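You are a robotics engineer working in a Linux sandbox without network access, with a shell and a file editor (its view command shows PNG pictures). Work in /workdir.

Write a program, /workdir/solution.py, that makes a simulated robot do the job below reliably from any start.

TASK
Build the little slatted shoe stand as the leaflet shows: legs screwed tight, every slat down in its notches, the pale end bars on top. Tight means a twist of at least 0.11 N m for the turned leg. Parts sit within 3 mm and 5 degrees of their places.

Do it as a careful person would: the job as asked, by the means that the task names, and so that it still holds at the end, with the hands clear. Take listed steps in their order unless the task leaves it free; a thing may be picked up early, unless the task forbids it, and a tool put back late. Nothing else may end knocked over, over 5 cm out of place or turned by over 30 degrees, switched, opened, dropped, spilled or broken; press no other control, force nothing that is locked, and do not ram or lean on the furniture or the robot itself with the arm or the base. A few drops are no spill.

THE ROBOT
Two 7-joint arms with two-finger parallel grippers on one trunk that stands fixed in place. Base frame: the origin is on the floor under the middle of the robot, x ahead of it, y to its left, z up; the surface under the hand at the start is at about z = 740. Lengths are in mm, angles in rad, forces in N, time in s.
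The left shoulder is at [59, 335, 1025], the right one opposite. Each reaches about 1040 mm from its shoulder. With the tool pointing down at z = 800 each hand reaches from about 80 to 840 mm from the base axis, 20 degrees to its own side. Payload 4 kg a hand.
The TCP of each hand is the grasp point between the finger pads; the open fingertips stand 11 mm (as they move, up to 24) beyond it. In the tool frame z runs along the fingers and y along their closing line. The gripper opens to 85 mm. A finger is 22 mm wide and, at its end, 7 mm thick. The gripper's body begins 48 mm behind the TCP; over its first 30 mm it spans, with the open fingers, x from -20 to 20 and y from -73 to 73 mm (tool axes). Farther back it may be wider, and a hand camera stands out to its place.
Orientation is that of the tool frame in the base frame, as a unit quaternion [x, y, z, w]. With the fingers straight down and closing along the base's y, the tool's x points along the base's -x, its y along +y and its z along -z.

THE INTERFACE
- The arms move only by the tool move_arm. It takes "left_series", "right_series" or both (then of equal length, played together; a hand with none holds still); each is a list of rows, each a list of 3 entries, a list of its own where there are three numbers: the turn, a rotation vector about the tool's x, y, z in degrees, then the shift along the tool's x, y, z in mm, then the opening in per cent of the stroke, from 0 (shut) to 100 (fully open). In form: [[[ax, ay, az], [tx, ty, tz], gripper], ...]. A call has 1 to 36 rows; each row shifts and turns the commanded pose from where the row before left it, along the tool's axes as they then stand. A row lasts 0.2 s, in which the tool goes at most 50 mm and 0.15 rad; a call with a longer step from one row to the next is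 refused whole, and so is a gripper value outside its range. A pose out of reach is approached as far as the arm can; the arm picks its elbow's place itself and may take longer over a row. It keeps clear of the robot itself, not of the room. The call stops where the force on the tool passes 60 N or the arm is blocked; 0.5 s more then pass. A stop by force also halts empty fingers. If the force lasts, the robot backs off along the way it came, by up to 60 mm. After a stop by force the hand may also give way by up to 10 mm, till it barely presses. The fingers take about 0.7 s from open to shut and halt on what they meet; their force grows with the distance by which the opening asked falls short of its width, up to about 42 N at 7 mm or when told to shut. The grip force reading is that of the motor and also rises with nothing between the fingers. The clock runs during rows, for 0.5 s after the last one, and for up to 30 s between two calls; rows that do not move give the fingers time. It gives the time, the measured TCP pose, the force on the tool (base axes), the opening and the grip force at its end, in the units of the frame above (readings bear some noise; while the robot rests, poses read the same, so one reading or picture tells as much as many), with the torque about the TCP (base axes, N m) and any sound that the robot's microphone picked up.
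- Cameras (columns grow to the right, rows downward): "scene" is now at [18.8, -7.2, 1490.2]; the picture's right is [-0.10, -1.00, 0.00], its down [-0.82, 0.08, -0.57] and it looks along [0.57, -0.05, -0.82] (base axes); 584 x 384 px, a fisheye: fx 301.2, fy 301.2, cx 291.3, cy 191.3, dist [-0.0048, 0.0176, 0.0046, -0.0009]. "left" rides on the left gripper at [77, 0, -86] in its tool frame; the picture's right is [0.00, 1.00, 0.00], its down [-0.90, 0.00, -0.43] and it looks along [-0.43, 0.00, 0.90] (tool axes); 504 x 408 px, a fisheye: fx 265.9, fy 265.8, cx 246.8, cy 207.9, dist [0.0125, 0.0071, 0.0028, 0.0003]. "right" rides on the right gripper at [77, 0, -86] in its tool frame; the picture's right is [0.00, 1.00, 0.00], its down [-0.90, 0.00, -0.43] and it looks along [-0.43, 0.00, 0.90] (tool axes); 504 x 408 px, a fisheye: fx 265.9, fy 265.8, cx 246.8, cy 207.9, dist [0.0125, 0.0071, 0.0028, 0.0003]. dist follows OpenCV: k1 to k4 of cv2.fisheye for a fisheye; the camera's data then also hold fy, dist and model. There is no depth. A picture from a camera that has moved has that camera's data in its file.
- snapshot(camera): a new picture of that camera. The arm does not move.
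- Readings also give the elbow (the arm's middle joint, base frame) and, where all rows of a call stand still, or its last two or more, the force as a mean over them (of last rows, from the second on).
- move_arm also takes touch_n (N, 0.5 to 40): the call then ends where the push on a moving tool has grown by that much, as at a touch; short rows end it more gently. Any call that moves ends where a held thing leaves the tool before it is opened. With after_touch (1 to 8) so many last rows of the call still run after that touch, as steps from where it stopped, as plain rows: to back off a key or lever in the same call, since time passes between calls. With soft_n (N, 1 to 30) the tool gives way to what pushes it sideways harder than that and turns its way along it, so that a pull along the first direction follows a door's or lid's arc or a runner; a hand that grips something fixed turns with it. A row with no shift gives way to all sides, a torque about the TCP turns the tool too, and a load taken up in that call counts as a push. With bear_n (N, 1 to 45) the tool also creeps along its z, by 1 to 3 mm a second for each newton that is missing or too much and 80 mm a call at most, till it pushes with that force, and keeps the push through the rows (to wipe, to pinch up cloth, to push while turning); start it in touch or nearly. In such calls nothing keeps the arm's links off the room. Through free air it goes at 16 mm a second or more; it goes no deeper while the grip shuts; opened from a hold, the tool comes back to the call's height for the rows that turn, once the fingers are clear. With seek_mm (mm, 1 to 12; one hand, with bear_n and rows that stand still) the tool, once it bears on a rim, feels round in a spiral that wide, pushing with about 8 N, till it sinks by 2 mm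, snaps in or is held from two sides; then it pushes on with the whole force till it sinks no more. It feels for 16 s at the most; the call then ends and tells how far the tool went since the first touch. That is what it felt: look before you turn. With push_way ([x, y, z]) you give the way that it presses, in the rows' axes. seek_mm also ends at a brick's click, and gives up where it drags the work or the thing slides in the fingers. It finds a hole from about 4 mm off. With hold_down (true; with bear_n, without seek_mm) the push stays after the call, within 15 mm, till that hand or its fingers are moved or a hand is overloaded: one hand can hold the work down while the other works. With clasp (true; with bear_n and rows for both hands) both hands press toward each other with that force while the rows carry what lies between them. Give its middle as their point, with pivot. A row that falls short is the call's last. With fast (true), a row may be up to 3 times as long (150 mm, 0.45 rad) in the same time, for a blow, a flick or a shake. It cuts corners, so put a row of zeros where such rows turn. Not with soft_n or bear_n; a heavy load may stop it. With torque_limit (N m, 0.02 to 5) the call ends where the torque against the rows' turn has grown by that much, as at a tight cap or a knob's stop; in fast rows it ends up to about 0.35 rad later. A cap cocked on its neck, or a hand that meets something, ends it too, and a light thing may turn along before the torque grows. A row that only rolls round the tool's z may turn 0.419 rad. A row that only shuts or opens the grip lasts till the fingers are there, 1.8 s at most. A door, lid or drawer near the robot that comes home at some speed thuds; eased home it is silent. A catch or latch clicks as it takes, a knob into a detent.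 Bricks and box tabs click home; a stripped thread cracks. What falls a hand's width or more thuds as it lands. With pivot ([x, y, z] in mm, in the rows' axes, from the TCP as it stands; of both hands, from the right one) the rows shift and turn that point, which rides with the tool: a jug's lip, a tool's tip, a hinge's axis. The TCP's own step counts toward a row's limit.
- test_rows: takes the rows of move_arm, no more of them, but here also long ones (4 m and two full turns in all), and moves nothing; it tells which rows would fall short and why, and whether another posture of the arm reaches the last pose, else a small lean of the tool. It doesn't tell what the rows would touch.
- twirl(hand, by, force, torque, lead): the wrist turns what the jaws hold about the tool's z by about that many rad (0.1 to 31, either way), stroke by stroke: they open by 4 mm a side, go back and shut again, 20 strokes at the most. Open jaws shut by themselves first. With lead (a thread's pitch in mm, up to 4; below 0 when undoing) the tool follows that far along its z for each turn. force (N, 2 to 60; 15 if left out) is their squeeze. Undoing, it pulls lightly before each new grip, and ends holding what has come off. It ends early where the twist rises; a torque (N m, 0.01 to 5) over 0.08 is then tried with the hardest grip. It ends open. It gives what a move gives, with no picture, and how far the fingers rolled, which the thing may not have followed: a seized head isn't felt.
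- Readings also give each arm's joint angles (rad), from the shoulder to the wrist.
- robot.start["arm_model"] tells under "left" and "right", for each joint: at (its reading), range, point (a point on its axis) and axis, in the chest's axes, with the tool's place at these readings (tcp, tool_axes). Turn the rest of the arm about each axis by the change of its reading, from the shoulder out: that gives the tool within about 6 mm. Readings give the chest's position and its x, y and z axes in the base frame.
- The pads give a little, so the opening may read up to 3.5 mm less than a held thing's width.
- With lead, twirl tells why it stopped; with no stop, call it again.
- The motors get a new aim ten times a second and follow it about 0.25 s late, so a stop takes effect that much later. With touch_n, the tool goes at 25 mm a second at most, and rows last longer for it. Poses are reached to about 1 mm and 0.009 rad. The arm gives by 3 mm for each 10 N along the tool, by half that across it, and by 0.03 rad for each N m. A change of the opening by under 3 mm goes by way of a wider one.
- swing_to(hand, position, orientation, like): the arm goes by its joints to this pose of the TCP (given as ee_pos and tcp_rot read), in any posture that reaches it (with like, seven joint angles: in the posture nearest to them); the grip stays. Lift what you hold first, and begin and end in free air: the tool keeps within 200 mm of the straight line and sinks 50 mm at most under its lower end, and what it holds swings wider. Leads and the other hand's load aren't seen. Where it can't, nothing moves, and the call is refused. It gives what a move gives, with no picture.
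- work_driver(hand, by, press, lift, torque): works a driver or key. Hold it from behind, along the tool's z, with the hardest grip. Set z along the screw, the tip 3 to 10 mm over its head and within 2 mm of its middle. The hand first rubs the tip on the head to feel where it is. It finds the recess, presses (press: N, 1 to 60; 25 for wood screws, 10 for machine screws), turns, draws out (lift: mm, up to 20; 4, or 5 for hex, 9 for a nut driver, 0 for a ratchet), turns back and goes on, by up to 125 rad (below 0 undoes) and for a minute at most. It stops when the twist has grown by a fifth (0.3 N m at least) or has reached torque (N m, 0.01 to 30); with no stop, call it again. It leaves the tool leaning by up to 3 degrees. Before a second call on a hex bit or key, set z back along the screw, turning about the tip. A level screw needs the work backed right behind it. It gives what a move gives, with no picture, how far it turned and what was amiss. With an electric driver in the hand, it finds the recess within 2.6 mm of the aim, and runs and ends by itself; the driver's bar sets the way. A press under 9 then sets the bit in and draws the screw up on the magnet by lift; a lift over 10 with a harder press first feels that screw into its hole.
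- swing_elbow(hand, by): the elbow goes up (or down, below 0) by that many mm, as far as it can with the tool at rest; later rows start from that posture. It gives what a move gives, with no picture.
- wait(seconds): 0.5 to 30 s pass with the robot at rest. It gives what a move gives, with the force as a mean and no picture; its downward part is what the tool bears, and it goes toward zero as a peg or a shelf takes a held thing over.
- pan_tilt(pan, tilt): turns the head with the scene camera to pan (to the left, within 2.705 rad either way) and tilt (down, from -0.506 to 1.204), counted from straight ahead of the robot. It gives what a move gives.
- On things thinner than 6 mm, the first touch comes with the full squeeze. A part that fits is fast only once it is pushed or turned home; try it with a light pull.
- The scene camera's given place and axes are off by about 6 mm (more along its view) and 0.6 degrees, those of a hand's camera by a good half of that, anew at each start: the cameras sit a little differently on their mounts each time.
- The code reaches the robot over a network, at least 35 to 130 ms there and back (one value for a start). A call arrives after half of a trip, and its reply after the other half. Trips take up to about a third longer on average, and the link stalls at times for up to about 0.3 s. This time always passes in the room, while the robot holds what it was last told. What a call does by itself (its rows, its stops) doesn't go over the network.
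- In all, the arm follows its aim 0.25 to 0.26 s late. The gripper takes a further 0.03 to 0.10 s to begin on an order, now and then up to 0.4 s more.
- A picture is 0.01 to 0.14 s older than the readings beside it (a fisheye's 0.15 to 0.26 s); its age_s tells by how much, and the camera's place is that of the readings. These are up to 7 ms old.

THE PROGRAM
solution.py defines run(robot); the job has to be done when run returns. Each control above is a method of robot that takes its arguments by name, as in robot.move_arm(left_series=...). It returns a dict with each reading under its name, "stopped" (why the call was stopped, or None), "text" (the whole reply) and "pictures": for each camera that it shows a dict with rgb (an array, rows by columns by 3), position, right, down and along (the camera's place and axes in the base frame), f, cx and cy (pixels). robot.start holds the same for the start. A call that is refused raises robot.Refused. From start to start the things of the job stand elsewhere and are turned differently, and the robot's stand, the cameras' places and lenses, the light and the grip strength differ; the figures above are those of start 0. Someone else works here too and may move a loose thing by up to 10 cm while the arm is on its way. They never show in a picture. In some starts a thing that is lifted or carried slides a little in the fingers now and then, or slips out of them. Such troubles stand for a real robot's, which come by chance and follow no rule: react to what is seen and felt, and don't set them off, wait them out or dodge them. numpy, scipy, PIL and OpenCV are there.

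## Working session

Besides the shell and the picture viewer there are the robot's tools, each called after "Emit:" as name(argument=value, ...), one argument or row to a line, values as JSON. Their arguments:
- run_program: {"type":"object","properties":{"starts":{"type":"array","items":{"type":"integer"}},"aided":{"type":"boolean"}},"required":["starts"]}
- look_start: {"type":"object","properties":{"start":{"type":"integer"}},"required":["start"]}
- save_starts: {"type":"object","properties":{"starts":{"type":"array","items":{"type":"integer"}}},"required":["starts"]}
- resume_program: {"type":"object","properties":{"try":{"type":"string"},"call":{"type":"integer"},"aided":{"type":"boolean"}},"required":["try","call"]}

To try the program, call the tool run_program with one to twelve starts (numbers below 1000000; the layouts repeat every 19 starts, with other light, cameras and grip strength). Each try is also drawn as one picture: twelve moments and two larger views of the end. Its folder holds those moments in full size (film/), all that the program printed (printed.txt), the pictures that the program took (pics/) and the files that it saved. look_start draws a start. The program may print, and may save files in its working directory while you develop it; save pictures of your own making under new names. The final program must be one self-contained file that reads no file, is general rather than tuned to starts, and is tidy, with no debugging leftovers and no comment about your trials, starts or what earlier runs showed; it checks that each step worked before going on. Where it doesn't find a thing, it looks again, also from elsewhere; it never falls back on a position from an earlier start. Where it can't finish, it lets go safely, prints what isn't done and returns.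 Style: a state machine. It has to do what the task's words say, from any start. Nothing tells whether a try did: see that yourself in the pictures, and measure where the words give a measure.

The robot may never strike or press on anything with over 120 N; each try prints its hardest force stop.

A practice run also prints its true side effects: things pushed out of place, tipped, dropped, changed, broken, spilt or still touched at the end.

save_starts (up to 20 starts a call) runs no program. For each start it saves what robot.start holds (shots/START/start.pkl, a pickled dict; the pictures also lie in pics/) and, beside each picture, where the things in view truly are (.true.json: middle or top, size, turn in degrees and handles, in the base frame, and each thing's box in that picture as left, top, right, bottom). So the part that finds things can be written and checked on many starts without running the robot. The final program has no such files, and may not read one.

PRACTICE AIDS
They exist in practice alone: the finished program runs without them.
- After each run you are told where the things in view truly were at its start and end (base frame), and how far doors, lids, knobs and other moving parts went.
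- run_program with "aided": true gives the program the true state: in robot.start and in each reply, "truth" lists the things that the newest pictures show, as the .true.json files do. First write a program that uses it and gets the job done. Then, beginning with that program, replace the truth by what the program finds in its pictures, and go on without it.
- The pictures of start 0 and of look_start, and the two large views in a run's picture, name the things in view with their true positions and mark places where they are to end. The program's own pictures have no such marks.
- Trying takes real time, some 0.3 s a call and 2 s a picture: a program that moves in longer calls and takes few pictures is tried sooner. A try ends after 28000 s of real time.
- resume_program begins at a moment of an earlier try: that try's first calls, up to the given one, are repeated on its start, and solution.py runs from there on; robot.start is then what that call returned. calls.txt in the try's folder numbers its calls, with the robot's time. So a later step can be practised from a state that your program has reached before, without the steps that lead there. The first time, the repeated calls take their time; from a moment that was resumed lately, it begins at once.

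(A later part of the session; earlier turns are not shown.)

```bash
cd /workdir; cat src/d_arm.py src/e_planner.py
```

```text
# ------------------------------------------------------------------------------------------- arms

STROKE = 85.0
WRIST_LENGTH = 309.5        # from the wrist's centre to the TCP
FULL_REACH = 730.0          # from the shoulder to the wrist's centre
EASY_REACH = 712.0
DOWN = pose(pitch=np.pi)
MAT_AREA = np.stack(np.meshgrid(np.arange(280, 800, 12.0), np.arange(-450, 450, 12.0), [MAT_Z]), -1).reshape(-1, 3)


class Mishap(Exception):
    """A step did not go as planned."""


class Dropped(Mishap):
    """The part left the fingers."""


def pointing(x, y, z, yaw, lean=0.0, roll=0.0):
    """A tool pose from angles in degrees; at yaw 0 it points down with its camera toward the robot."""
    return pose(x, y, z, deg(yaw)) @ DOWN @ pose(pitch=deg(lean), roll=deg(roll))


class Link:
    """The robot with its latest readings."""

    def __init__(self, robot):
        self.robot, self.readings = robot, dict(robot.start)
        self.mounts = {}

    def call(self, name, **arguments):
        try:
            reply = getattr(self.robot, name)(**arguments)
        except self.robot.Refused as refusal:
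            raise Mishap(f"{name} was refused: {refusal}")
        self.readings.update(reply)
        return reply

    def view(self, camera, tool=None, width=None):
        picture = self.call("snapshot", camera=camera)["pictures"][camera]
        return View(picture, camera, self.mounts.get(camera, np.eye(4)), MAT_AREA, tool, width)


class Arm:
    """One arm: its readings, the pose that it was last told (aim) and the part in its fingers."""

    def __init__(self, link, name):
        self.link, self.name = link, name
        self.side = 1 if name == "left" else -1
        shoulder = link.readings["arm_model"][name]["point"][1]
        self.shoulder = link.readings["chest position"] + np.array(shoulder) @ link.readings["chest axes"]
        self.opening = STROKE
        self.held = None        # a Thing whose pose is counted from the tool
        self.take_bearings()

    def read(self, name):
        return np.array(self.link.readings[f"{self.name}_{name}"], float)

    @property
    def width(self):
        return float(self.read("width"))

    @property
    def tool(self):
        result = pose(*self.read("ee_pos"))
        result[:3, :3] = Rotation.from_quat(self.read("tcp_rot")).as_matrix()
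        return result

    def view(self):
        return self.link.view(self.name, self.tool, self.width)

    def take_bearings(self):
        """After a move that the robot ended itself, the aim is known only as well as the tool follows it."""
        self.aim, self.doubt = self.tool, 3.0

    def sharpen_aim(self):
        """At the end of a slow move the tool scatters round the true aim, so each such reading refines it."""
        gain = self.doubt / (self.doubt + 1)
        self.aim = self.aim @ from_twist(gain * to_twist(inverse(self.aim) @ self.tool))
        self.doubt = (1 - gain) * self.doubt + 0.05

    # Reach

    def stretch(self, tools):
        return norm(tools[..., :3, 3] - WRIST_LENGTH * tools[..., :3, 2] - self.shoulder, axis=-1)

    def bearing(self, tools):
        """About which way the forearm points, seen from above."""
        way = tools[..., :3, 3] - WRIST_LENGTH * tools[..., :3, 2] - self.shoulder
        return np.arctan2(way[..., 1], way[..., 0]) - self.side * deg(10)

    def roll_joint(self, tools):
        """About where the last joint stands at these poses; beyond its stop the elbow has to swing out."""
        yaw = np.arctan2(-tools[..., 1, 0] - tools[..., 0, 1], tools[..., 1, 1] - tools[..., 0, 0])
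        return (self.side * (self.bearing(tools) - yaw) + deg(340)) % (2 * np.pi) - deg(160)

    def strain(self, tools):
        """How awkward these poses are for the arm; infinite where it can't take them."""
        stretch, joint = self.stretch(tools), np.degrees(self.roll_joint(tools))
        tilt = np.degrees(np.arccos(np.clip(-tools[..., 2, 2], -1, 1)))
        cost = np.maximum(stretch - 680, 0) / 12 + np.maximum(np.abs(joint) - 150, 0) / 10 + tilt / 12
        possible = (stretch < EASY_REACH + 8) & (stretch > 300) & (tilt < 62) & (joint > -150) & (joint < 190)
        possible &= self.side * tools[..., 1, 3] > -280
        return np.where(possible, cost, np.inf)

    def within_reach(self, tool):
        """The pose, drawn toward the shoulder if it lies too far out."""
        inward = unit(self.shoulder[:2] - tool[:2, 3])
        while self.stretch(tool) > EASY_REACH:
            tool = shifted(tool, *(4 * inward))
        return tool

    # Motion

    def between(self, start, goal, step, turn):
        """Poses from the start to the goal that turn the way which the last joint allows."""
        def split(tool, joint):
            x, y, z, w = Rotation.from_matrix((tool @ DOWN)[:3, :3]).as_quat()
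            expected = self.bearing(tool) + self.side * (np.pi - joint)
            yaw = expected + (2 * np.arctan2(z, w) - expected + np.pi) % (2 * np.pi) - np.pi
            return np.r_[tool[:3, 3], yaw, to_twist(pose(yaw=-yaw) @ tool @ DOWN)[3:]]

        first, last = split(start, self.read("joint angles")[6]), split(goal, self.roll_joint(goal))
        change = last - first
        if norm(to_twist(inverse(start) @ goal)[3:]) < 0.2 and norm(change[:3]) < 120:
            change[3] = (change[3] + np.pi) % (2 * np.pi) - np.pi
        count = int(np.ceil(max(norm(change[:3]) / step, (abs(change[3]) + norm(change[4:])) / turn, 1)))
        return [pose(*at[:4]) @ from_twist(np.r_[0, 0, 0, at[4:]]) @ DOWN
                for at in first + np.linspace(0, 1, count + 1)[1:, None] * change]

    def rows(self, start, poses):
        twists = [to_twist(inverse(a) @ b) for a, b in zip([start, *poses], poses)]
        return [[np.degrees(each[3:]).tolist(), each[:3].tolist(), 100 * self.opening / STROKE] for each in twists]

    def play(self, poses, **options):
        """Runs through the poses, a row for each; tells whether a touch ended that early."""
        for first in range(0, len(poses), 36):
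            start, batch = self.aim, poses[first:first + 36]
            reply = self.link.call("move_arm", **{f"{self.name}_series": self.rows(start, batch)}, **options)
            stopped = reply["stopped"] or ("out of reach" in reply["text"] and "out of reach")
            touched = bool(stopped) and "as much as was asked" in stopped
            self.aim = batch[-1]
            if touched:
                way = unit(batch[-1][:3, 3] - start[:3, 3])
                self.aim = shifted(self.aim, *(way * ((self.tool - self.aim)[:3, 3] @ way)))
            elif stopped:
                self.take_bearings()
            self.check_hold()
            if touched:
                return True
            if stopped:
                raise Mishap(f"the {self.name} arm: {stopped}")
        return False

    def check_hold(self):
        if self.held and self.width < 5:
            lost, self.held = Thing(self.held.shape, self.tool @ self.held.pose), None
            raise Dropped(f"the {lost.shape.name} slipped out of the {self.name} hand", lost)

    def move(self, *goals, step=40.0):
        """Goes straight from goal to goal and eases into the last."""
        poses = [self.aim]
        for goal in goals:
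            if np.abs(goal - poses[-1]).max() > 1e-6:
                change = to_twist(inverse(poses[-1]) @ goal)
                count = int(np.ceil(max(norm(change[:3]) / step, norm(change[3:]) / 0.14)))
                poses += [poses[-1] @ from_twist(change * (i + 1) / count) for i in range(count)]
        if len(poses) > 1:
            back = to_twist(inverse(poses[-1]) @ poses[-2])
            poses[-1:] = [poses[-1] @ from_twist(back * share) for share in (0.45, 0.15, 0.04, 0.0)]
        self.play(poses[1:] or poses)

    def feel(self, goal, force, step=2.0):
        """Goes slowly to the goal; tells whether it touched something on the way."""
        return self.play(self.between(self.aim, goal, step, 0.02), touch_n=force)

    def grip(self, opening):
        self.opening = min(opening, STROKE)
        self.play([self.aim])


# --------------------------------------------------------------------------------------- planning

LOOK_HEIGHT = 70.0      # of the tool over a grasp, for the last look at the part
HOVER = 9.0             # of a part over the rim of its place
RELEASE = 5.0           # by which the fingers open to let go
TALLEST = MAT_Z + LEG_LENGTH


def grasps_of(thing):
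    """Tool poses on a part, counted from the part, with a cost for each."""
    shape, result = thing.shape, []
    if shape is LEG:
        lying = tilt_of(thing.pose) > deg(20)
        for yaw, lean in itertools.product(range(0, 360, 180 if lying else 30), (0, 15, -15, 30, -30, 45, -45, 55, -55)):
            tip = pose(0, 0, LEG_SHOULDER - 10, deg(yaw)) @ DOWN @ pose(pitch=deg(lean))
            result.append((tip @ pose(z=-14 if abs(lean) < 40 else -19), abs(lean) / 15))
    else:
        turn = pose(roll=np.pi / 2 * quarter_turns(thing))
        half = np.abs(turn[:3, :3].T @ shape.half)
        spread = 22.0 if shape is RAIL else 12.0
        for yaw, lean, offset, rise in itertools.product((0, 180), range(-30, 31, 10), range(-3, 4), (0, 2.5, 5, 9, 13)):
            tip = 3.0 + rise + 11 * np.sin(deg(abs(lean))) - half[2] + (4 if shape is RAIL else 0)
            if tip < half[2] - 3:
                tool = turn @ pose(offset * spread, 0, tip, deg(yaw)) @ DOWN @ pose(pitch=deg(lean)) @ pose(z=-24)
                sees_end_face = shape is SLAT and abs(apply(tool, CAMERA)[0]) > half[0]
                result.append((tool, abs(lean) / 12 + abs(offset) ** 1.3 * 0.7 + rise / 1.5 + 1.5 * sees_end_face))
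    return np.array([tool for tool, _ in result]), np.array([cost for _, cost in result])


def quarter_turns(thing):
    """How many quarter turns about its length a part is from lying the right way up."""
    return 0 if thing.shape is LEG else int(np.round(np.arctan2(-thing.pose[2, 1], thing.pose[2, 2]) / (np.pi / 2)))


def grip_width(thing):
    return 2 * thing.shape.half[2 if quarter_turns(thing) % 2 else 1]


@dataclass
class Plan:
    arm: Arm
    part: Thing
    grasp: np.ndarray       # the tool's pose, counted from the part
    opening: float
    target: np.ndarray      # the part's pose at its place or at a free spot
    turn: float             # about the vertical, to the one of its like poses that the part takes there
    place: Place            # None at a free spot


class Planner:
    """Chooses parts, hands and grasps, and finds ways over the table."""

    def __init__(self, scene, arms):
        self.scene, self.arms = scene, arms
        self.known = {}     # openings found for grasps, while the scene stays the same

    def gap(self, tool, width, but=None):
        """The least room that the hand has at this pose."""
        skin = apply(tool, hand_skin(round(width)))
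        skin = skin[skin[:, 2] < MAT_Z + 10]
        room = (skin[:, 2] - self.scene.ground(skin)).min(initial=10.0) + 1.0
        if room < 0:
            return room
        points = self.scene.cloud(but, apply(tool, (0, 0, -90)), 210)
        points = apply(inverse(tool), points[points[:, 2] > tool[2, 3] - 50])
        distances = box_distance(points[(np.abs(points[:, :2]) < (115, 83)).all(1)], hand_boxes(width))
        distances[:, 4:] -= 3.0     # all but the fingers' ends keep further off
        return min(room, distances.min(initial=np.inf))

    def opening(self, tool, width, but, spares=(22, 14, 9, 6)):
        """The widest opening that leaves room round the fingers, and its cost."""
        for rank, spare in enumerate(spares):
            if self.gap(tool, width + spare, but) > min(spare / 3, 3.0) and self.gap(tool, width, but) > 2.0:
                return width + spare, 0.7 * rank
        return None, np.inf

    def plan(self, parts, goals, active=None):
        """The cheapest way to bring one of the parts to one of the goals, each a pose and its place or None."""
        options, limit = [], np.inf
        for part, arm in itertools.product(parts, self.arms):
            grasps, costs = grasps_of(part)
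            picks = part.pose @ grasps
            costs = costs + arm.strain(picks) + (arm is not active) + 2.0 * part.failures
            costs[arm.stretch(shifted(picks, z=LOOK_HEIGHT)) > FULL_REACH - 4] = np.inf
            for (target, place), turn in itertools.product(goals, part.shape.turns):
                puts = shifted(turned(target, turn) @ grasps, z=HOVER + (place.depth if place else 0))
                total = (costs + arm.strain(puts) + np.abs(arm.roll_joint(puts) - arm.roll_joint(picks)) / 2
                         + norm(part.middle[:2] - target[:2, 3]) / 150)
                if place and part.shape is LEG:     # it is screwed on with the tool on its axis
                    total[grasps[:, 2, 2] > -0.999] = np.inf
                options += [(total[i], part, arm, i, grasps[i], target, turn, place) for i in np.flatnonzero(total < limit)]
        best, known = None, self.known
        for cost, part, arm, index, grasp, target, turn, place in sorted(options, key=lambda option: option[0]):
            if cost >= limit:
                break
            width = grip_width(part)
            if (part, index) not in known:
                known[part, index] = self.opening(part.pose @ grasp, width, part)
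            opening, extra = known[part, index]
            if cost + extra < limit and self.opening(turned(target, turn) @ grasp, width, part, (RELEASE,))[0]:
                best, limit = Plan(arm, part, grasp, opening, target, turn, place), cost + extra
        return best

    def free_spots(self, part, near):
        """Poses on the mat with room all round for this part, the nearest to a place first."""
        scene, chart = self.scene, self.scene.chart(5.0)
        taken = scene.heights(chart, scene.things(part), 30.0) > 0
        spots = []
        yaws = {LEG: (0,), RAIL: (0, 90, 180, 270)}.get(part.shape, (90, 0))
        for x, y, yaw in itertools.product(range(-420, 421, 30), range(-240, 261, 25), yaws):
            spot = scene.laid(part.shape, scene.mat.pose @ pose(x, y, 0, deg(yaw)), np.inf)
            points = apply(spot, part.shape.skin[::3])
            if not taken[chart.cells(points)].any() and scene.ground(points, -8.0).min() == MAT_Z:
                spots.append(spot)
        return sorted(spots, key=lambda spot: norm(spot[:2, 3] - near[:2]))

    def tipped(self, part, spot):
        """The pose at a spot from which a part that lies on its side falls a quarter turn toward upright."""
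        turns = quarter_turns(part)
        half = part.shape.half[[2, 1] if turns % 2 else [1, 2]]
        roll = -turns * np.pi / 2 + np.sign(turns) * (np.arctan2(*half) + deg(12))
        return self.scene.laid(part.shape, spot @ pose(roll=roll), np.inf)

    def next_move(self, parts, goals, active):
        self.known = {}
        upright = [part for part in parts if not quarter_turns(part)]
        return self.plan(upright, goals, active) or self.plan_relay(parts, goals, active)

    def plan_relay(self, parts, goals, active):
        """Moves a part to a free spot from which it can be brought to one of the goals."""
        middle = np.mean([target[:3, 3] for target, _ in goals], axis=0)
        for part in sorted(parts, key=lambda each: norm(each.middle - middle) + 200 * each.failures):
            near = part.middle if quarter_turns(part) else np.array([middle[0] - 170, middle[1] / 2])
            for spot in self.free_spots(part, near)[:120:3]:
                found = self.plan([part], [(self.tipped(part, spot) if quarter_turns(part) else spot, None)], active)
                if found and (quarter_turns(part) or self.plan([Thing(part.shape, spot)], goals)):
                    return found
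        return None

    def plan_put_away(self, arm):
        """Finds a free spot for the part that the hand holds, however it holds it."""
        part, grasp = Thing(arm.held.shape, arm.tool @ arm.held.pose), inverse(arm.held.pose)
        for spot in self.free_spots(part, part.middle):
            for turn in sorted(part.shape.turns, key=lambda each: arm.strain(shifted(turned(spot, each) @ grasp, z=HOVER))):
                tool = turned(spot, turn) @ grasp
                if arm.strain(shifted(tool, z=HOVER)) < np.inf and self.gap(tool, arm.width + RELEASE) > 0:
                    return Plan(arm, part, grasp, arm.width + RELEASE, spot, turn, None)
        return None

    def frame_shift(self, leeway):
        """The least shift of the frame that brings all studs within easy reach, as far as there is room."""
        scene = self.scene
        tools = np.array([scene.frame.pose @ pose(x, y, BLOCK_TOP + LEG_SHOULDER + 25) @ DOWN for x, y in STUDS])
        points = np.vstack([apply(thing.pose, thing.shape.skin) for thing in (scene.leaflet, *scene.loose)])
        outline = np.array([box(-168, 168, -78, 78, -50, 50)])
        points = points[box_distance(apply(inverse(scene.frame.pose), points), outline)[:, 0] < leeway + 10]

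        def gap(shift):
            local = apply(inverse(shifted(scene.frame.pose, *shift)), points)
            return box_distance(local, outline).min(initial=np.inf)

        def cost(shift):
            worst = np.min([arm.stretch(shifted(tools, *shift)) for arm in self.arms], axis=0).max()
            return max(worst - (EASY_REACH - 4), 0) + 0.01 * norm(shift)

        least = min(gap((0, 0)), 8.0)
        shifts = [shift for shift in itertools.product(range(-40, 1, 4), range(-40, 41, 4))
                  if norm(shift) <= leeway and min(gap(shift), gap(np.array(shift) / 2)) >= least]
        return np.array(min(shifts, key=cost), float)

    def route(self, arm, goal, floor=0.0):
        """Poses that lift the hand and its part over all things and bring it straight down to the goal."""
        scene, chart = self.scene, self.scene.chart(5.0)
        points = hand_skin(round(max(arm.width, arm.opening)))
        if arm.held:
            points = np.vstack([points, apply(arm.held.pose, arm.held.shape.skin)])
        legs = [thing for thing in scene.loose if thing.shape is LEG]
        straight = [arm.aim, *arm.between(arm.aim, goal, 35.0, 0.135)]
        bow = np.sin(np.linspace(0, np.pi, len(straight)))[:, None] * unit(arm.shoulder[:2] - goal[:2, 3])
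        for round_legs, margin, over in ((110, 25, 20), (40, 20, 15), (10, 8, 8)):
            heights = np.maximum(scene.heights(chart, scene.things(), margin), scene.heights(chart, legs, round_legs))
            heights = np.maximum(heights, max(floor, MAT_Z))
            for detour in (0, 80, 160):
                poses = np.array([shifted(tool, *(detour * way)) for tool, way in zip(straight, bow)])
                clouds = [apply(tool, points) for tool in poses]
                z = poses[:, 2, 3] + [max((heights[chart.cells(each)] + over - each[:, 2]).max(), 0) for each in clouds]
                z = np.max([z, np.r_[z[1:], z[-1]], np.r_[z[0], z[:-1]]], axis=0)
                poses[:, 2, 3] = np.minimum(np.maximum.accumulate(z), np.maximum.accumulate(z[::-1])[::-1])
                if arm.stretch(poses).max() < max(FULL_REACH - 3, arm.stretch(arm.aim) + 1):
                    return [*poses, goal]
        raise Mishap(f"the {arm.name} arm has no free way to its goal")
```

```bash
cd /workdir; cat src/f_builder.py
```

```text
# ---------------------------------------------------------------------------------- state machine

class State(Enum):
    CALIBRATE = auto()      # find the frame, calibrate the hand cameras on it and find the parts
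    CHOOSE = auto()         # pick the next part, its place, the hand and the grasp
    MAKE_ROOM = auto()      # draw the frame nearer if a stud is out of reach
    LOOK = auto()           # measure the part once more from just above it
    GRASP = auto()
    MEASURE = auto()        # find how the part lies in the fingers
    INSERT = auto()         # carry the part to its place and lower it until it is in
    SCREW = auto()
    VERIFY = auto()         # let go and see that the part sits
    SET_DOWN = auto()       # put the part on a free spot, to take it anew
    RECOVER = auto()        # after a mishap: empty the hand
    SURVEY = auto()         # look over the whole table again
    INSPECT = auto()        # look over the finished stand
    FINISH = auto()


# Viewpoints of the left hand, mirrored for the right one: x and y from the frame's middle, z, yaw, lean, roll.
TABLE_VIEWS = [(-170, 400, 1000, 200), (10, 480, 1000, 180), (-130, 330, 1000, 90), (60, 300, 1000, 90),
               (15, 170, 1000, 0), (-150, 170, 1000, 0)]
FURTHER_VIEWS = [(-200, 150, 1000, 180), (-60, 520, 1000, 250), (100, 380, 1000, 135), (-200, 450, 1000, 60),
                 (60, 400, 1000, 30), (-250, 60, 1000, 20)]
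FRAME_VIEWS = [(-70, 60, 945, 0, -30), (-20, 110, 965, 0, 0, 30), (0, 20, 860, 0), (-20, 40, 945, 90),
               (-40, 40, 945, 180)]
STAND_VIEWS = [(-10, 90, 1000, 0), (-140, 90, 975, 0, -30)]

TIGHTENING_TORQUE = 0.2     # N m
THREAD_PITCH = 1.25
FRAME_LEEWAY = 38.0         # how far the frame may be drawn from where it stood
MOST_MISHAPS = 20
MOST_TRIES = 5              # to get a part into its place, before it is measured again
MOST_MEASUREMENTS = 3       # of a part in the fingers, before it is taken anew


class Builder:
    def __init__(self, robot):
        self.link = Link(robot)
        self.arms = [Arm(self.link, "right"), Arm(self.link, "left")]
        self.scene = self.planner = self.plan = self.active = None
        self.first_frame = self.lifted = None
        self.mishaps = self.idle_surveys = self.pulls = self.measurements = 0

    def run(self):
        handlers = {State.CALIBRATE: self.calibrate, State.CHOOSE: self.choose, State.MAKE_ROOM: self.make_room,
                    State.LOOK: self.look, State.GRASP: self.grasp, State.MEASURE: self.measure, State.INSERT: self.insert,
                    State.SCREW: self.screw, State.VERIFY: self.verify, State.SET_DOWN: self.set_down,
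                    State.RECOVER: self.recover, State.SURVEY: self.survey, State.INSPECT: self.inspect}
        state = State.CALIBRATE
        while state is not State.FINISH:
            try:
                state = handlers[state]()
            except Mishap as mishap:
                self.say(f"{state.name.lower()}: {mishap.args[0]}")
                self.mishaps += 1
                state = State.RECOVER if self.mishaps <= MOST_MISHAPS else State.FINISH
        self.finish()

    def say(self, text):
        print(f"[{self.link.readings['time']:6.0f} s] {text}")

    # Moving and looking

    def go(self, arm, goal, floor=0.0):
        if self.active not in (None, arm):
            self.park(self.active)
        self.active = arm
        arm.move(*self.planner.route(arm, goal, floor))

    def park(self, arm):
        arm.opening = STROKE
        arm.move(*self.planner.route(arm, parking_pose(arm), TALLEST))
        self.active = None

    def tour(self, arm, stops):
        x, y = self.scene.frame.middle[:2]
        views, arm.opening = [], STROKE
        for dx, dy, z, yaw, lean, roll in ((*stop, 0, 0)[:6] for stop in stops):
            goal = pointing(x + dx, y + arm.side * dy, z, arm.side * yaw, lean, -arm.side * roll)
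            self.go(arm, arm.within_reach(goal), TALLEST)
            views.append(arm.view())
        return views

    def arms_in_turn(self):
        return sorted(self.arms, key=lambda arm: arm is not self.active)

    def let_go(self, arm):
        """Opens a little, draws the fingers off the part and rises to where the camera sees it."""
        shape, arm.held = self.plan.part.shape, None
        arm.grip(STROKE if shape is LEG else arm.width + RELEASE)
        sideways = arm.aim[:3, 1]
        clear = shifted(arm.aim, *(24 * unit(np.array([0, 0, 1.0]) - sideways[2] * sideways)))
        arm.play(arm.between(arm.aim, clear, 8.0, 0.1))
        arm.opening = STROKE
        arm.move(arm.within_reach(shifted(clear, z=LOOK_HEIGHT - 24)))

    # States

    def calibrate(self):
        for arm in self.arms:
            arm.opening = STROKE
            high = shifted(arm.aim, z=max(1050 - arm.aim[2, 3], 0))
            arm.move(high, *arm.between(high, parking_pose(arm), 40.0, 0.135))
        frame = self.spot_frame()
        self.scene = Scene(frame, shifted(frame, 10, 0, MAT_Z - frame[2, 3]))
        self.planner = Planner(self.scene, self.arms)
        views = [view for arm in self.arms for view in self.tour(arm, TABLE_VIEWS + FRAME_VIEWS)]
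        near = [view for view in views if norm(view.eye[:2] - frame[:2, 3]) < 330]
        frame, mounts = calibrate(near, frame, ())
        for view in views:
            view.set_mount(mounts[view.camera])
        checks = [fit([view], FRAME, frame, slack(0.1, 0.01), passes=FINE[-1:]) for view in near]
        if np.mean([check.good(0.55) for check in checks]) < 0.8:
            self.scene = None
            raise Mishap("the views of the frame don't agree")
        self.link.mounts, self.first_frame = mounts, frame
        self.scene = Scene(frame, find_mat(views, frame[:3, 3]).pose)
        self.planner = Planner(self.scene, self.arms)
        self.find_parts(views)
        return State.CHOOSE

    def spot_frame(self):
        chart = Chart((250, -500), (950, 500), 3.0)
        for pan, tilt in ((0, 0.95), (0, 0.75), (0.4, 0.95), (-0.4, 0.95)):
            self.link.call("pan_tilt", pan=pan, tilt=tilt)
            view = self.link.view("scene")
            image = chart.hull([view], [view.clear], "red", MAT_Z + FRAME_HEIGHT)
            for x, y, yaw in chart.matches(image, FRAME_TEMPLATE, 0.5, 3):
                guess = pose(x, y, MAT_Z + FRAME_HEIGHT, yaw)
                found = fit([view], FRAME, guess, slack((20, 20, 0.01), (0.01, 0.01, 5)), passes=COARSE[1:4])
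                if found.good(0.35):
                    return found.pose
        raise Mishap("the frame isn't seen")

    def find_parts(self, views):
        scene = self.scene
        scene.find_parts(views)
        if any(scene.missing(shape) > 0 for shape in PARTS):
            scene.find_parts(views + [view for arm in self.arms_in_turn() for view in self.tour(arm, FURTHER_VIEWS)])
        self.say("loose: " + ", ".join(f"{sum(each.shape is shape for each in scene.loose)} x {shape.name}" for shape in PARTS))

    def choose(self):
        scene, planner = self.scene, self.planner
        places = scene.open_places()
        if not places:
            return State.INSPECT
        shape = places[0].shape
        if shape is LEG:
            if self.pulls < 2 and not scene.built(LEG) and self.frame_shift().any():
                return State.MAKE_ROOM
            places = [place for place in places if place.pose[1, 3] < 0] or places      # the far studs come first
        parts = [thing for thing in scene.loose if thing.shape is shape]
        goals = [(scene.target(place), place) for place in places]
        self.plan = planner.next_move(parts, goals, self.active)
        if self.plan:
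            return State.LOOK
        self.say(f"no {shape.name} can be brought to its place")
        self.idle_surveys += 1
        return State.SURVEY if self.idle_surveys <= 2 else State.FINISH

    def frame_shift(self):
        return self.planner.frame_shift(FRAME_LEEWAY - norm((self.scene.frame.pose - self.first_frame)[:2, 3]))

    def make_room(self):
        scene, shift = self.scene, self.frame_shift()
        self.pulls += 1
        grasps = [pose(x, 0, -13, yaw) @ DOWN @ pose(z=-24) for x in (-STUD_X, STUD_X) for yaw in (-np.pi / 2, np.pi / 2)]
        options = [(arm.strain(shifted(scene.frame.pose @ grasp, z=LOOK_HEIGHT)), arm, grasp)
                   for arm in self.arms for grasp in grasps if self.planner.gap(scene.frame.pose @ grasp, 38, scene.frame) > 2]
        cost, arm, grasp = min(options, key=lambda option: option[0], default=(np.inf, None, None))
        if cost == np.inf:
            return State.CHOOSE
        self.say(f"drawing the frame by {shift} mm")
        self.go(arm, shifted(scene.frame.pose @ grasp, z=LOOK_HEIGHT))
        if not scene.locate_stand([arm.view()]):
            raise Mishap("the frame isn't where it was")
        self.close_on(arm, scene.frame.pose @ grasp, 38, 24)
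        before = arm.tool
        blocked = arm.feel(shifted(arm.aim, *shift), 20)
        scene.frame.pose = shifted(scene.frame.pose, *(arm.tool - before)[:2, 3])
        arm.grip(34)
        arm.move(shifted(arm.aim, z=30), step=10.0)
        arm.opening = STROKE
        arm.move(shifted(arm.aim, z=LOOK_HEIGHT - 30))
        if blocked or not scene.locate_stand([arm.view()]):
            raise Mishap("the frame did not follow")
        return State.CHOOSE

    def look(self):
        scene, arm, part = self.scene, self.plan.arm, self.plan.part
        arm.opening = STROKE
        self.go(arm, shifted(part.pose @ self.plan.grasp, z=LOOK_HEIGHT))
        view, before = arm.view(), part.pose
        if not scene.refresh(view, part):
            scene.loose.remove(part)
            raise Mishap(f"the {part.shape.name} isn't where it was")
        change = to_twist(inverse(before) @ part.pose)
        return State.GRASP if norm(change[:3]) < 4 and norm(change[3:]) < deg(6) else State.CHOOSE

    def close_on(self, arm, tool, opening, width):
        """Lowers the open fingers round a thing and shuts them on it."""
        sideways = tool[:3, 1]
        up = unit(np.array([0, 0, 1.0]) - sideways[2] * sideways)
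        arm.opening = opening
        arm.move(shifted(tool, *(45 * up)), step=10.0)
        arm.play(arm.between(arm.aim, shifted(tool, *(26 * up)), 4.0, 0.1))
        touched = arm.feel(tool, 6.0, 3.0)
        if touched and (arm.tool - tool)[:3, 3] @ up > 2.5:
            arm.move(shifted(tool, z=LOOK_HEIGHT))
            raise Mishap("the fingers met something on the way down")
        arm.sharpen_aim()
        arm.grip(0)
        if not width - 4 < arm.width < width + 3:
            found = arm.width
            arm.grip(opening)
            arm.move(shifted(tool, z=LOOK_HEIGHT))
            raise Mishap(f"the fingers shut at {found:.0f} mm, not at {width:.0f} mm")

    def grasp(self):
        plan, arm, part = self.plan, self.plan.arm, self.plan.part
        part.failures += 1
        self.close_on(arm, part.pose @ plan.grasp, plan.opening, grip_width(part))
        part.failures -= 1
        arm.held = Thing(part.shape, clamped(part.shape, inverse(arm.tool) @ part.pose))
        self.scene.loose.remove(part)
        arm.move(shifted(arm.aim, z=4), shifted(arm.aim, z=30), step=12.0)
        self.lifted, self.measurements = arm.aim, 0
        return State.MEASURE

    def measure(self):
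        arm = self.plan.arm
        if self.measurements:
            self.go(arm, self.lifted)
        self.measurements += 1
        view = arm.view()
        found = Grip(view, arm.held).measure()
        if not found.good(0.5):
            raise Mishap(f"the {arm.held.shape.name} isn't seen in the {arm.name} hand")
        arm.held.pose = clamped(arm.held.shape, inverse(view.tool) @ found.pose)
        return State.INSERT if self.plan.place else State.SET_DOWN

    def tool_at(self, target):
        """The tool's pose that brings the held part to this pose, turned as planned."""
        plan, held = self.plan, self.plan.arm.held
        if held.shape is LEG:
            planned = turned(target, plan.turn) @ plan.grasp
            tool = target @ inverse(held.pose)
            return turned_about(tool, target, yaw_of(planned @ inverse(tool)))
        return turned(target, plan.turn) @ inverse(held.pose)

    def insert(self):
        scene, arm, place = self.scene, self.plan.arm, self.plan.place
        self.go(arm, shifted(self.tool_at(scene.target(place)), z=place.depth + HOVER))
        aim = Aim(place.play)
        for _ in range(MOST_TRIES):
            view = arm.view()
            if self.measurements < MOST_MEASUREMENTS and not Grip(view, arm.held).as_before():
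                return State.MEASURE
            part = Thing(place.shape, view.tool @ arm.held.pose)
            if not scene.locate_stand([view], [part]):
                raise Mishap("the stand isn't where it was")
            scene.locate_rails([view], [part])
            seat = self.tool_at(scene.target(place))
            if not self.fit_to_insert(seat):
                raise Mishap(f"the {place.shape.name} has slid too far in the fingers")
            goal = shifted(seat, *aim.best())
            if self.lower(arm, place, goal):
                return State.SCREW if place.shape is LEG else State.VERIFY
            aim.missed_at((arm.tool - seat)[:2, 3])
            arm.move(shifted(arm.aim, z=goal[2, 3] + place.depth + HOVER - arm.aim[2, 3]), step=5.0)
        if self.measurements < MOST_MEASUREMENTS:
            return State.MEASURE
        self.plan.part.failures += 1
        raise Mishap(f"{place.name} doesn't go in")

    def lower(self, arm, place, goal):
        """Lowers the part gently, presses it home once it has entered, and tells whether it is down."""
        def height():
            return (arm.tool - goal)[2, 3]

        arm.move(shifted(goal, z=place.depth + HOVER), step=5.0)
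        arm.play(arm.between(arm.aim, shifted(goal, z=place.depth + 3), 1.0, 0.1))
        arm.sharpen_aim()
        arm.feel(shifted(goal, z=-3), 3.0 if place.shape is SLAT else 5.0, 1.5 if place.shape is SLAT else 2.0)
        if place.shape is LEG:
            return height() < place.depth - 4
        if 1.3 < height() < place.depth - (1.6 if place.shape is SLAT else 5.0):
            arm.feel(shifted(goal, z=-5), 10.0, 1.5)
        return height() < 1.3

    def fit_to_insert(self, seat):
        arm, place = self.plan.arm, self.plan.place
        if place.shape is LEG and (seat[2, 2] > -np.cos(deg(2.5)) or norm(arm.held.pose[:2, 3]) > 5):
            return False
        return arm.stretch(shifted(seat, z=place.depth + HOVER)) < FULL_REACH and self.planner.gap(seat, arm.width) > 0

    def screw(self):
        arm, rolled = self.plan.arm, 0.0
        arm.held = None
        while rolled < 45:
            reply = self.link.call("twirl", hand=arm.name, by=25, force=20, torque=TIGHTENING_TORQUE, lead=THREAD_PITCH)
            arm.take_bearings()
            arm.opening = arm.width
            rolled += max(abs(reply["fingers rolled"]), 5.0)
            if reply["stopped"] and "torque asked for" in reply["stopped"]:
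                return State.VERIFY
        self.let_go(arm)
        raise Mishap(f"{self.plan.place.name} doesn't come tight")

    def verify(self):
        scene, arm, place = self.scene, self.plan.arm, self.plan.place
        self.let_go(arm)
        views = [arm.view()]
        scene.locate_stand(views, [Thing(place.shape, scene.target(place))])
        found = scene.locate_built(views, place, SEATED[place.shape is LEG])
        if found.good(0.55) and scene.seat(place, found.pose):
            self.say(f"{place.name} is in")
            self.idle_surveys = 0
            return State.CHOOSE
        if found.good(0.55):
            scene.loose.append(Thing(place.shape, tidied(place.shape, found.pose)))
        raise Mishap(f"{place.name} doesn't sit in its place")

    def set_down(self):
        scene, plan, arm = self.scene, self.plan, self.plan.arm
        self.go(arm, shifted(self.tool_at(plan.target), z=HOVER))
        tool = self.tool_at(plan.target)
        arm.feel(shifted(tool, z=-6), 3.0, 1.5)
        if (arm.tool - tool)[2, 3] > 5:
            arm.move(shifted(tool, z=30))
            raise Mishap("the spot isn't free")
        part = Thing(arm.held.shape, arm.tool @ arm.held.pose, plan.part.failures)
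        self.let_go(arm)
        self.say(f"a {part.shape.name} is set down to be taken anew")
        if not scene.settle(arm.view(), part):
            raise Mishap(f"the {part.shape.name} did not stay where it was put")
        return State.CHOOSE

    def recover(self):
        if self.scene is None:
            return State.CALIBRATE
        for arm in self.arms:
            if arm.held:
                self.plan = self.planner.plan_put_away(arm)
                if self.plan is None:
                    return State.FINISH
                return State.SET_DOWN
        return State.SURVEY

    def survey(self):
        views = [view for arm in self.arms_in_turn() for view in self.tour(arm, TABLE_VIEWS)]
        self.check_stand(views)
        self.find_parts(views)
        return State.CHOOSE

    def check_stand(self, views):
        """Measures the stand; parts that are no longer in their places count as missing."""
        scene = self.scene
        views = sorted(views, key=lambda view: norm(view.eye - scene.frame.middle))[:4]
        if not scene.locate_stand(views):
            raise Mishap("the stand isn't where it was")
        for place in scene.places:
            if place.seated is not None:
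                found = scene.locate_built(views, place, SEATED[place.shape is LEG])
                if found.count >= 40 and not (found.good(0.45) and scene.seat(place, found.pose)):
                    self.say(f"{place.name} is not in its place")
                    place.seated = None

    def inspect(self):
        self.check_stand([view for arm in self.arms_in_turn() for view in self.tour(arm, STAND_VIEWS)])
        return State.SURVEY if self.scene.open_places() else State.FINISH

    def finish(self):
        if self.active:
            self.park(self.active)
        undone = [place.name for place in self.scene.places if place.seated is None] if self.scene else ["everything"]
        self.say("not done: " + ", ".join(undone) if undone else "the shoe stand is built")


def clamped(shape, T):
    """A part's pose in the tool frame once the fingers have squared and centred it."""
    if shape is LEG:
        T = T @ pose(yaw=np.arctan2(-T[1, 0], T[1, 1]))
    nearest = np.abs(T[1, :3]).argmax()
    axis = T[:3, nearest] * np.sign(T[1, nearest])
    T = from_twist(np.r_[0, 0, 0, np.cross(axis, (0, 1, 0))]) @ T
    return shifted(T, y=-T[1, 3])


class Aim:
    """Where a place may truly be, counted from where it is seen; each miss rules out a patch."""

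    STEP = 0.2

    def __init__(self, play):
        self.play = play
        self.grid = np.stack(np.meshgrid(*2 * [np.arange(-20, 21) * self.STEP]), -1)
        distance = norm(self.grid, axis=-1)
        self.belief = np.exp(-0.5 * (distance / 0.5) ** 2) + 0.03 * np.exp(-0.5 * (distance / 1.5) ** 2)

    def best(self):
        chance = cv2.GaussianBlur(self.belief, (0, 0), 0.7 * self.play / self.STEP, borderType=cv2.BORDER_CONSTANT)
        return self.grid[np.unravel_index(chance.argmax(), chance.shape)]

    def missed_at(self, offset):
        self.belief *= 0.05 + ramp(np.abs(self.grid - offset).max(-1), self.play - 0.4, self.play + 0.3)


def parking_pose(arm):
    return pointing(250, arm.side * 560, 1100, arm.side * 150)


def turned_about(T, centre, yaw):
    return turned(centre, yaw) @ inverse(centre) @ T


PARTS = (SLAT, LEG, RAIL, BAR)
SEATED = {False: slack(2.0, (1.5, 1.5, 1.5)), True: slack((1, 1, 3), (0.5, 0.5, 0.01))}


def run(robot):
    Builder(robot).run()
```

```bash
cd /workdir; cat dev/lib.py dev/v.py dev/ed.py; grep -n "" runs/009_start3/debug.txt | sed -n 1,400p | grep -n "leg" | head -5; awk '/look .* leg ->/{f=1} f' runs/009_start3/debug.txt | head -50 | cut -c1-330
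```

```text
import sys,glob,pickle,json,time
sys.path.insert(0,'/workdir/dev')
for f in sorted(glob.glob('/workdir/src/*.py')): exec(compile(open(f).read(),f,'exec'))
np.set_printoptions(precision=2,suppress=True,linewidth=200)
def save(name,im):
    if im.dtype!=np.uint8: im=(np.clip(np.nan_to_num(im),0,1)*255).astype(np.uint8)
    cv2.imwrite('/workdir/view/'+name,cv2.cvtColor(im,cv2.COLOR_RGB2BGR) if im.ndim==3 else im)
def zoom(im,k): return cv2.resize(im,None,fx=k,fy=k,interpolation=cv2.INTER_CUBIC)
MP=np.stack(np.meshgrid(np.arange(300,750,12.),np.arange(-450,450,12.),[749.]),-1).reshape(-1,3)
def log_of(run):
    run=glob.glob(f'/workdir/runs/{run}*')[0]
    f=open(run+'/log.pkl','rb'); log=[]
    while True:
        try: x=pickle.load(f)
        except EOFError: break
        if isinstance(x,list): return x
        log.append(x)
    return log
def state_of(run,n=None):
    run=glob.glob(f'/workdir/runs/{run}*')[0]
    fs=sorted(glob.glob(run+'/state_*.pkl'))
    if n is not None: fs=[f for f in fs if int(f[-8:-4])<=n] or fs[:1]
    return pickle.load(open(fs[-1],'rb'))
def scene_of(d):
    s=Scene(d['frame'],d['mat']); sh={x.name:x for x in PARTS}
    s.loose=[Thing(sh[n],p,f) for n,p,f in d['loose']]
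    for p,x in zip(s.places,d['seated']): p.seated=x
    return s
def views_of(run,mounts=None,only=None):
    log=log_of(run); last={}; out={}
    for k,(n,kw,r) in enumerate(log):
        last.update(r)
        if n=='snapshot' and (only is None or k in only):
            c=kw['camera']; T=w=None
            if c!='scene':
                T=np.eye(4); T[:3,:3]=Rotation.from_quat(last[c+'_tcp_rot']).as_matrix(); T[:3,3]=last[c+'_ee_pos']; w=last[c+'_width']
            out[k]=View(r['pictures'][c],c,(mounts or {}).get(c,np.eye(4)),MP,T,w); out[k].truth=r.get('truth')
    return out,log
def truth(i):
    seen={}
    for c in ['scene','left','right']:
        for t in json.load(open(f'/workdir/shots/{i%19}/pics/000_{c}.true.json'))['things']: seen[tuple(t['centre'])]=t
    return list(seen.values())
def overlay(v,things,k=2,im=None,col=(0,255,0),others=()):
    im=zoom(v.rgb,k) if im is None else im
    for t in things:
        e=visible_edges(v,t,others)
        for u in e.pixels: cv2.circle(im,(int((u[0]+.5)*k*4-2),int((u[1]+.5)*k*4-2)),4,col,-1,cv2.LINE_AA,2)
    return im
def tile(ims,cols=2):
    h=max(i.shape[0] for i in ims); w=max(i.shape[1] for i in ims); W=np.zeros((h*((len(ims)+cols-1)//cols),w*min(cols,len(ims)),3),np.uint8)
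    for j,i in enumerate(ims): W[(j//cols)*h:(j//cols)*h+i.shape[0],(j%cols)*w:(j%cols)*w+i.shape[1]]=i
    return W
def ps(T): return '%.1f %.1f %.1f | %.1f %.1f %.1f'%(*T[:3,3],*Rotation.from_matrix(T[:3,:3]).as_euler('ZYX',degrees=True))
def tw(T): t=to_twist(T); return '%.2f %.2f %.2f | %.2f %.2f %.2f'%(*t[:3],*np.degrees(t[3:]))
from lib import *
# v.py RUN calls... : montage of snapshots
run=sys.argv[1]; ks=list(map(int,sys.argv[2:]))
V,log=views_of(run,None,ks)
ims=[]
for k in ks:
    im=zoom(V[k].rgb,1.5 if len(ks)<=4 else 1).copy(); cv2.putText(im,str(k),(5,20),0,0.7,(255,255,0),2); ims.append(im)
save('m.png',tile(ims,2 if len(ks)<=4 else 3))
def sub(path,old,new,n=1):
    path='/workdir/src/'+{'a':'a_geometry','b':'b_vision','c':'c_scene','d':'d_arm','e':'e_planner','f':'f_builder'}.get(path,path)+'.py'
    s=open(path).read(); assert s.count(old)>=1,(path,old); assert n==0 or s.count(old)==n,(path,old,s.count(old)); open(path,'w').write(s.replace(old,new))
def between(path,start,end,new):
    path='/workdir/src/'+{'a':'a_geometry','b':'b_vision','c':'c_scene','d':'d_arm','e':'e_planner','f':'f_builder'}.get(path,path)+'.py'
    s=open(path).read(); a=s.index(start); b=s.index(end,a+1) if end else len(s); open(path,'w').write(s[:a]+new+s[b:])
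3:3:>> #49 loose: 11 x slat, 4 x leg, 2 x rail, 2 x end bar
111:111:== #160 t=293 real=310 look left leg -> leg 4 part 594.0 211.9 749.0 | 0.0 -0.0 -0.0 grasp 0.0 0.0 121.0 | -150.0 -0.0 0.0 open 50
112:112:   #162 fit leg 0.75 n87 594.0 212.0 750.8 | 0.0 -0.1 -0.1  moved -0.00 0.13 1.77 | -0.05 -0.13 0.00
113:113:   #162 fit leg 0.73 n87 593.2 211.8 749.0 | 0.0 -0.0 -0.0  moved -0.79 -0.28 0.00 | -0.00 -0.01 0.00
127:127:   #179 fit leg 0.85 n82 626.8 131.5 792.2 | 90.1 -0.1 -0.1  moved -0.91 0.22 3.26 | -0.09 -0.11 0.00
== #160 t=293 real=310 look left leg -> leg 4 part 594.0 211.9 749.0 | 0.0 -0.0 -0.0 grasp 0.0 0.0 121.0 | -150.0 -0.0 0.0 open 50
   #162 fit leg 0.75 n87 594.0 212.0 750.8 | 0.0 -0.1 -0.1  moved -0.00 0.13 1.77 | -0.05 -0.13 0.00
   #162 fit leg 0.73 n87 593.2 211.8 749.0 | 0.0 -0.0 -0.0  moved -0.79 -0.28 0.00 | -0.00 -0.01 0.00
== #162 t=301 real=315 grasp 
   #165 feel False tool-goal [ 0.53  0.24 -1.5 ] rot [ 0.04 -0.12 -0.16] F [-0.1 -0.5 -0.7] T [ 0.01 -0.01 -0.01] z 868.5 stretch 570 q7 -41/-53
== #167 t=310 real=321 measure 
   #168 measure 0.81 0.0 -0.0 -118.0 | 0.0 -0.1 -0.4 change -0.35 -0.02 2.66 | -0.37 -0.25 0.00 mid [593.58 212.03 862.16] truth ([565.0, 82.0, 789.0], -90.0, [782.0, 796.0])
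== #168 t=310 real=323 insert 
   #170 as_before 0.80 0.0 -0.0 -118.0 | -0.0 -0.1 -0.0 change 0.00 0.00 0.00 | 0.00 0.00 0.00 mid [625.54 130.86 889.67] truth ([565.0, 82.0, 789.0], -90.0, [782.0, 796.0])
   #170 fit frame 0.77 n173 566.8 -18.7 787.0 | 90.3 0.0 -0.0  moved -1.03 0.08 -0.00 | -0.00 -0.00 0.06
   #173 feel True tool-goal [0.91 0.07 9.42] rot [-0.24 -0.17  0.15] F [ 2.4  0.6 -0.4] T [0.06 0.09 0.02] z 913.4 stretch 634 q7 -48/-60
== #173 t=320 real=331 screw 
   #174 twirl fingers rolled: 16.581 / strokes: 6
   #175 twirl fingers rolled: 2.077 / strokes: 3 / stopped: the twist at the wrist rose to the torque asked for
== #175 t=408 real=425 verify 
   #179 fit frame 0.92 n184 567.3 -17.7 787.0 | 90.1 0.0 -0.0  moved 0.99 -0.50 -0.00 | -0.00 0.00 -0.19
   #179 fit leg 0.85 n82 626.8 131.5 792.2 | 90.1 -0.1 -0.1  moved -0.91 0.22 3.26 | -0.09 -0.11 0.00
   seat leg 4 False -0.91 0.22 3.26 | -0.09 -0.11 0.00
>> #179 verify: leg 4 doesn't sit in its place
== #179 t=412 real=428 recover 
== #179 t=412 real=428 survey 
   #204 fit frame 0.88 n864 568.0 -17.4 787.0 | 90.3 0.0 -0.0  moved 0.26 -0.70 -0.00 | 0.00 0.00 0.22
   seat lower slat 1 True 1.04 0.14 0.48 | 1.51 0.12 0.04
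   seat lower slat 2 True 0.22 -0.01 -0.11 | 1.22 -0.35 -0.41
   seat lower slat 3 True 0.12 -0.57 -0.15 | 0.72 -0.18 0.11
   seat lower slat 4 True 0.88 0.25 -0.13 | -0.31 0.14 0.03
   seat lower slat 5 True 0.24 -0.49 -0.71 | -0.06 -0.13 -0.07
>> #204 loose: 6 x slat, 4 x leg, 2 x rail, 2 x end bar
== #204 t=456 real=459 choose 
== #204 t=456 real=460 look left leg -> leg 4 part 627.7 133.2 790.1 | 0.0 -0.3 -0.2 grasp 0.0 0.0 121.0 | -150.0 -0.0 0.0 open 50
   #207 fit leg 0.70 n87 627.5 133.2 790.8 | -0.0 -0.1 0.0  moved -0.23 0.05 0.67 | 0.22 0.18 -0.00
== #207 t=469 real=466 grasp 
   #210 feel False tool-goal [0.28 0.25 0.49] rot [-0.11 -0.12 -0.02] F [-0.1 -0.9 -0.5] T [ 0.01 -0.03 -0.04] z 912.3 stretch 635 q7 -57/-60
== #212 t=478 real=473 measure 
   #213 measure 0.70 0.3 -0.1 -121.4 | 0.0 -0.0 -0.5 change 0.04 -0.08 0.31 | -0.47 -0.16 0.00 mid [628.14 132.52 900.12] truth ([575.0, 90.0, 811.0], -90.0, [798.0, 824.0])
== #213 t=478 real=475 insert 
   #215 as_before 0.73 0.3 0.0 -121.4 | 0.0 -0.0 -0.0 change 0.00 0.00 0.00 | 0.00 0.00 0.00 mid [628.29 132.88 887.62] truth ([575.0, 86.0, 800.0], -90.0, [789.0, 812.0])
   #215 fit frame 0.46 n194 569.1 -17.6 787.0 | 90.4 0.0 -0.0  moved -0.14 -1.08 0.00 | -0.00 0.00 0.04
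   #215 fit frame 0.51 n186 569.1 -18.1 787.0 | 90.3 0.0 -0.0  moved -0.68 -1.06 0.00 | -0.00 0.00 -0.06
>> #215 insert: the stand isn't where it was
== #215 t=482 real=481 recover 
== #215 t=482 real=481 set_down 
   #217 feel True tool-goal [ 4.19 -2.36 35.32] rot [0.65 0.61 0.33] F [-0.3  0.6 -1.4] T [-0.26 -0.18 -0.07] z 899.7 stretch 582 q7 53/65
>> #218 set_down: the spot isn't free
== #218 t=491 real=499 recover 
== #218 t=491 real=500 set_down 
   #220 feel True tool-goal [ 8.69 -4.16 35.92] rot [ 0.89 -0.28 -0.64] F [-1.   0.3  0.3] T [-0.27 -0.18 -0.02] z 900.3 stretch 586 q7 52/64
>> #221 set_down: the spot isn't free
== #221 t=496 real=508 recover 
== #221 t=496 real=508 set_down 
```

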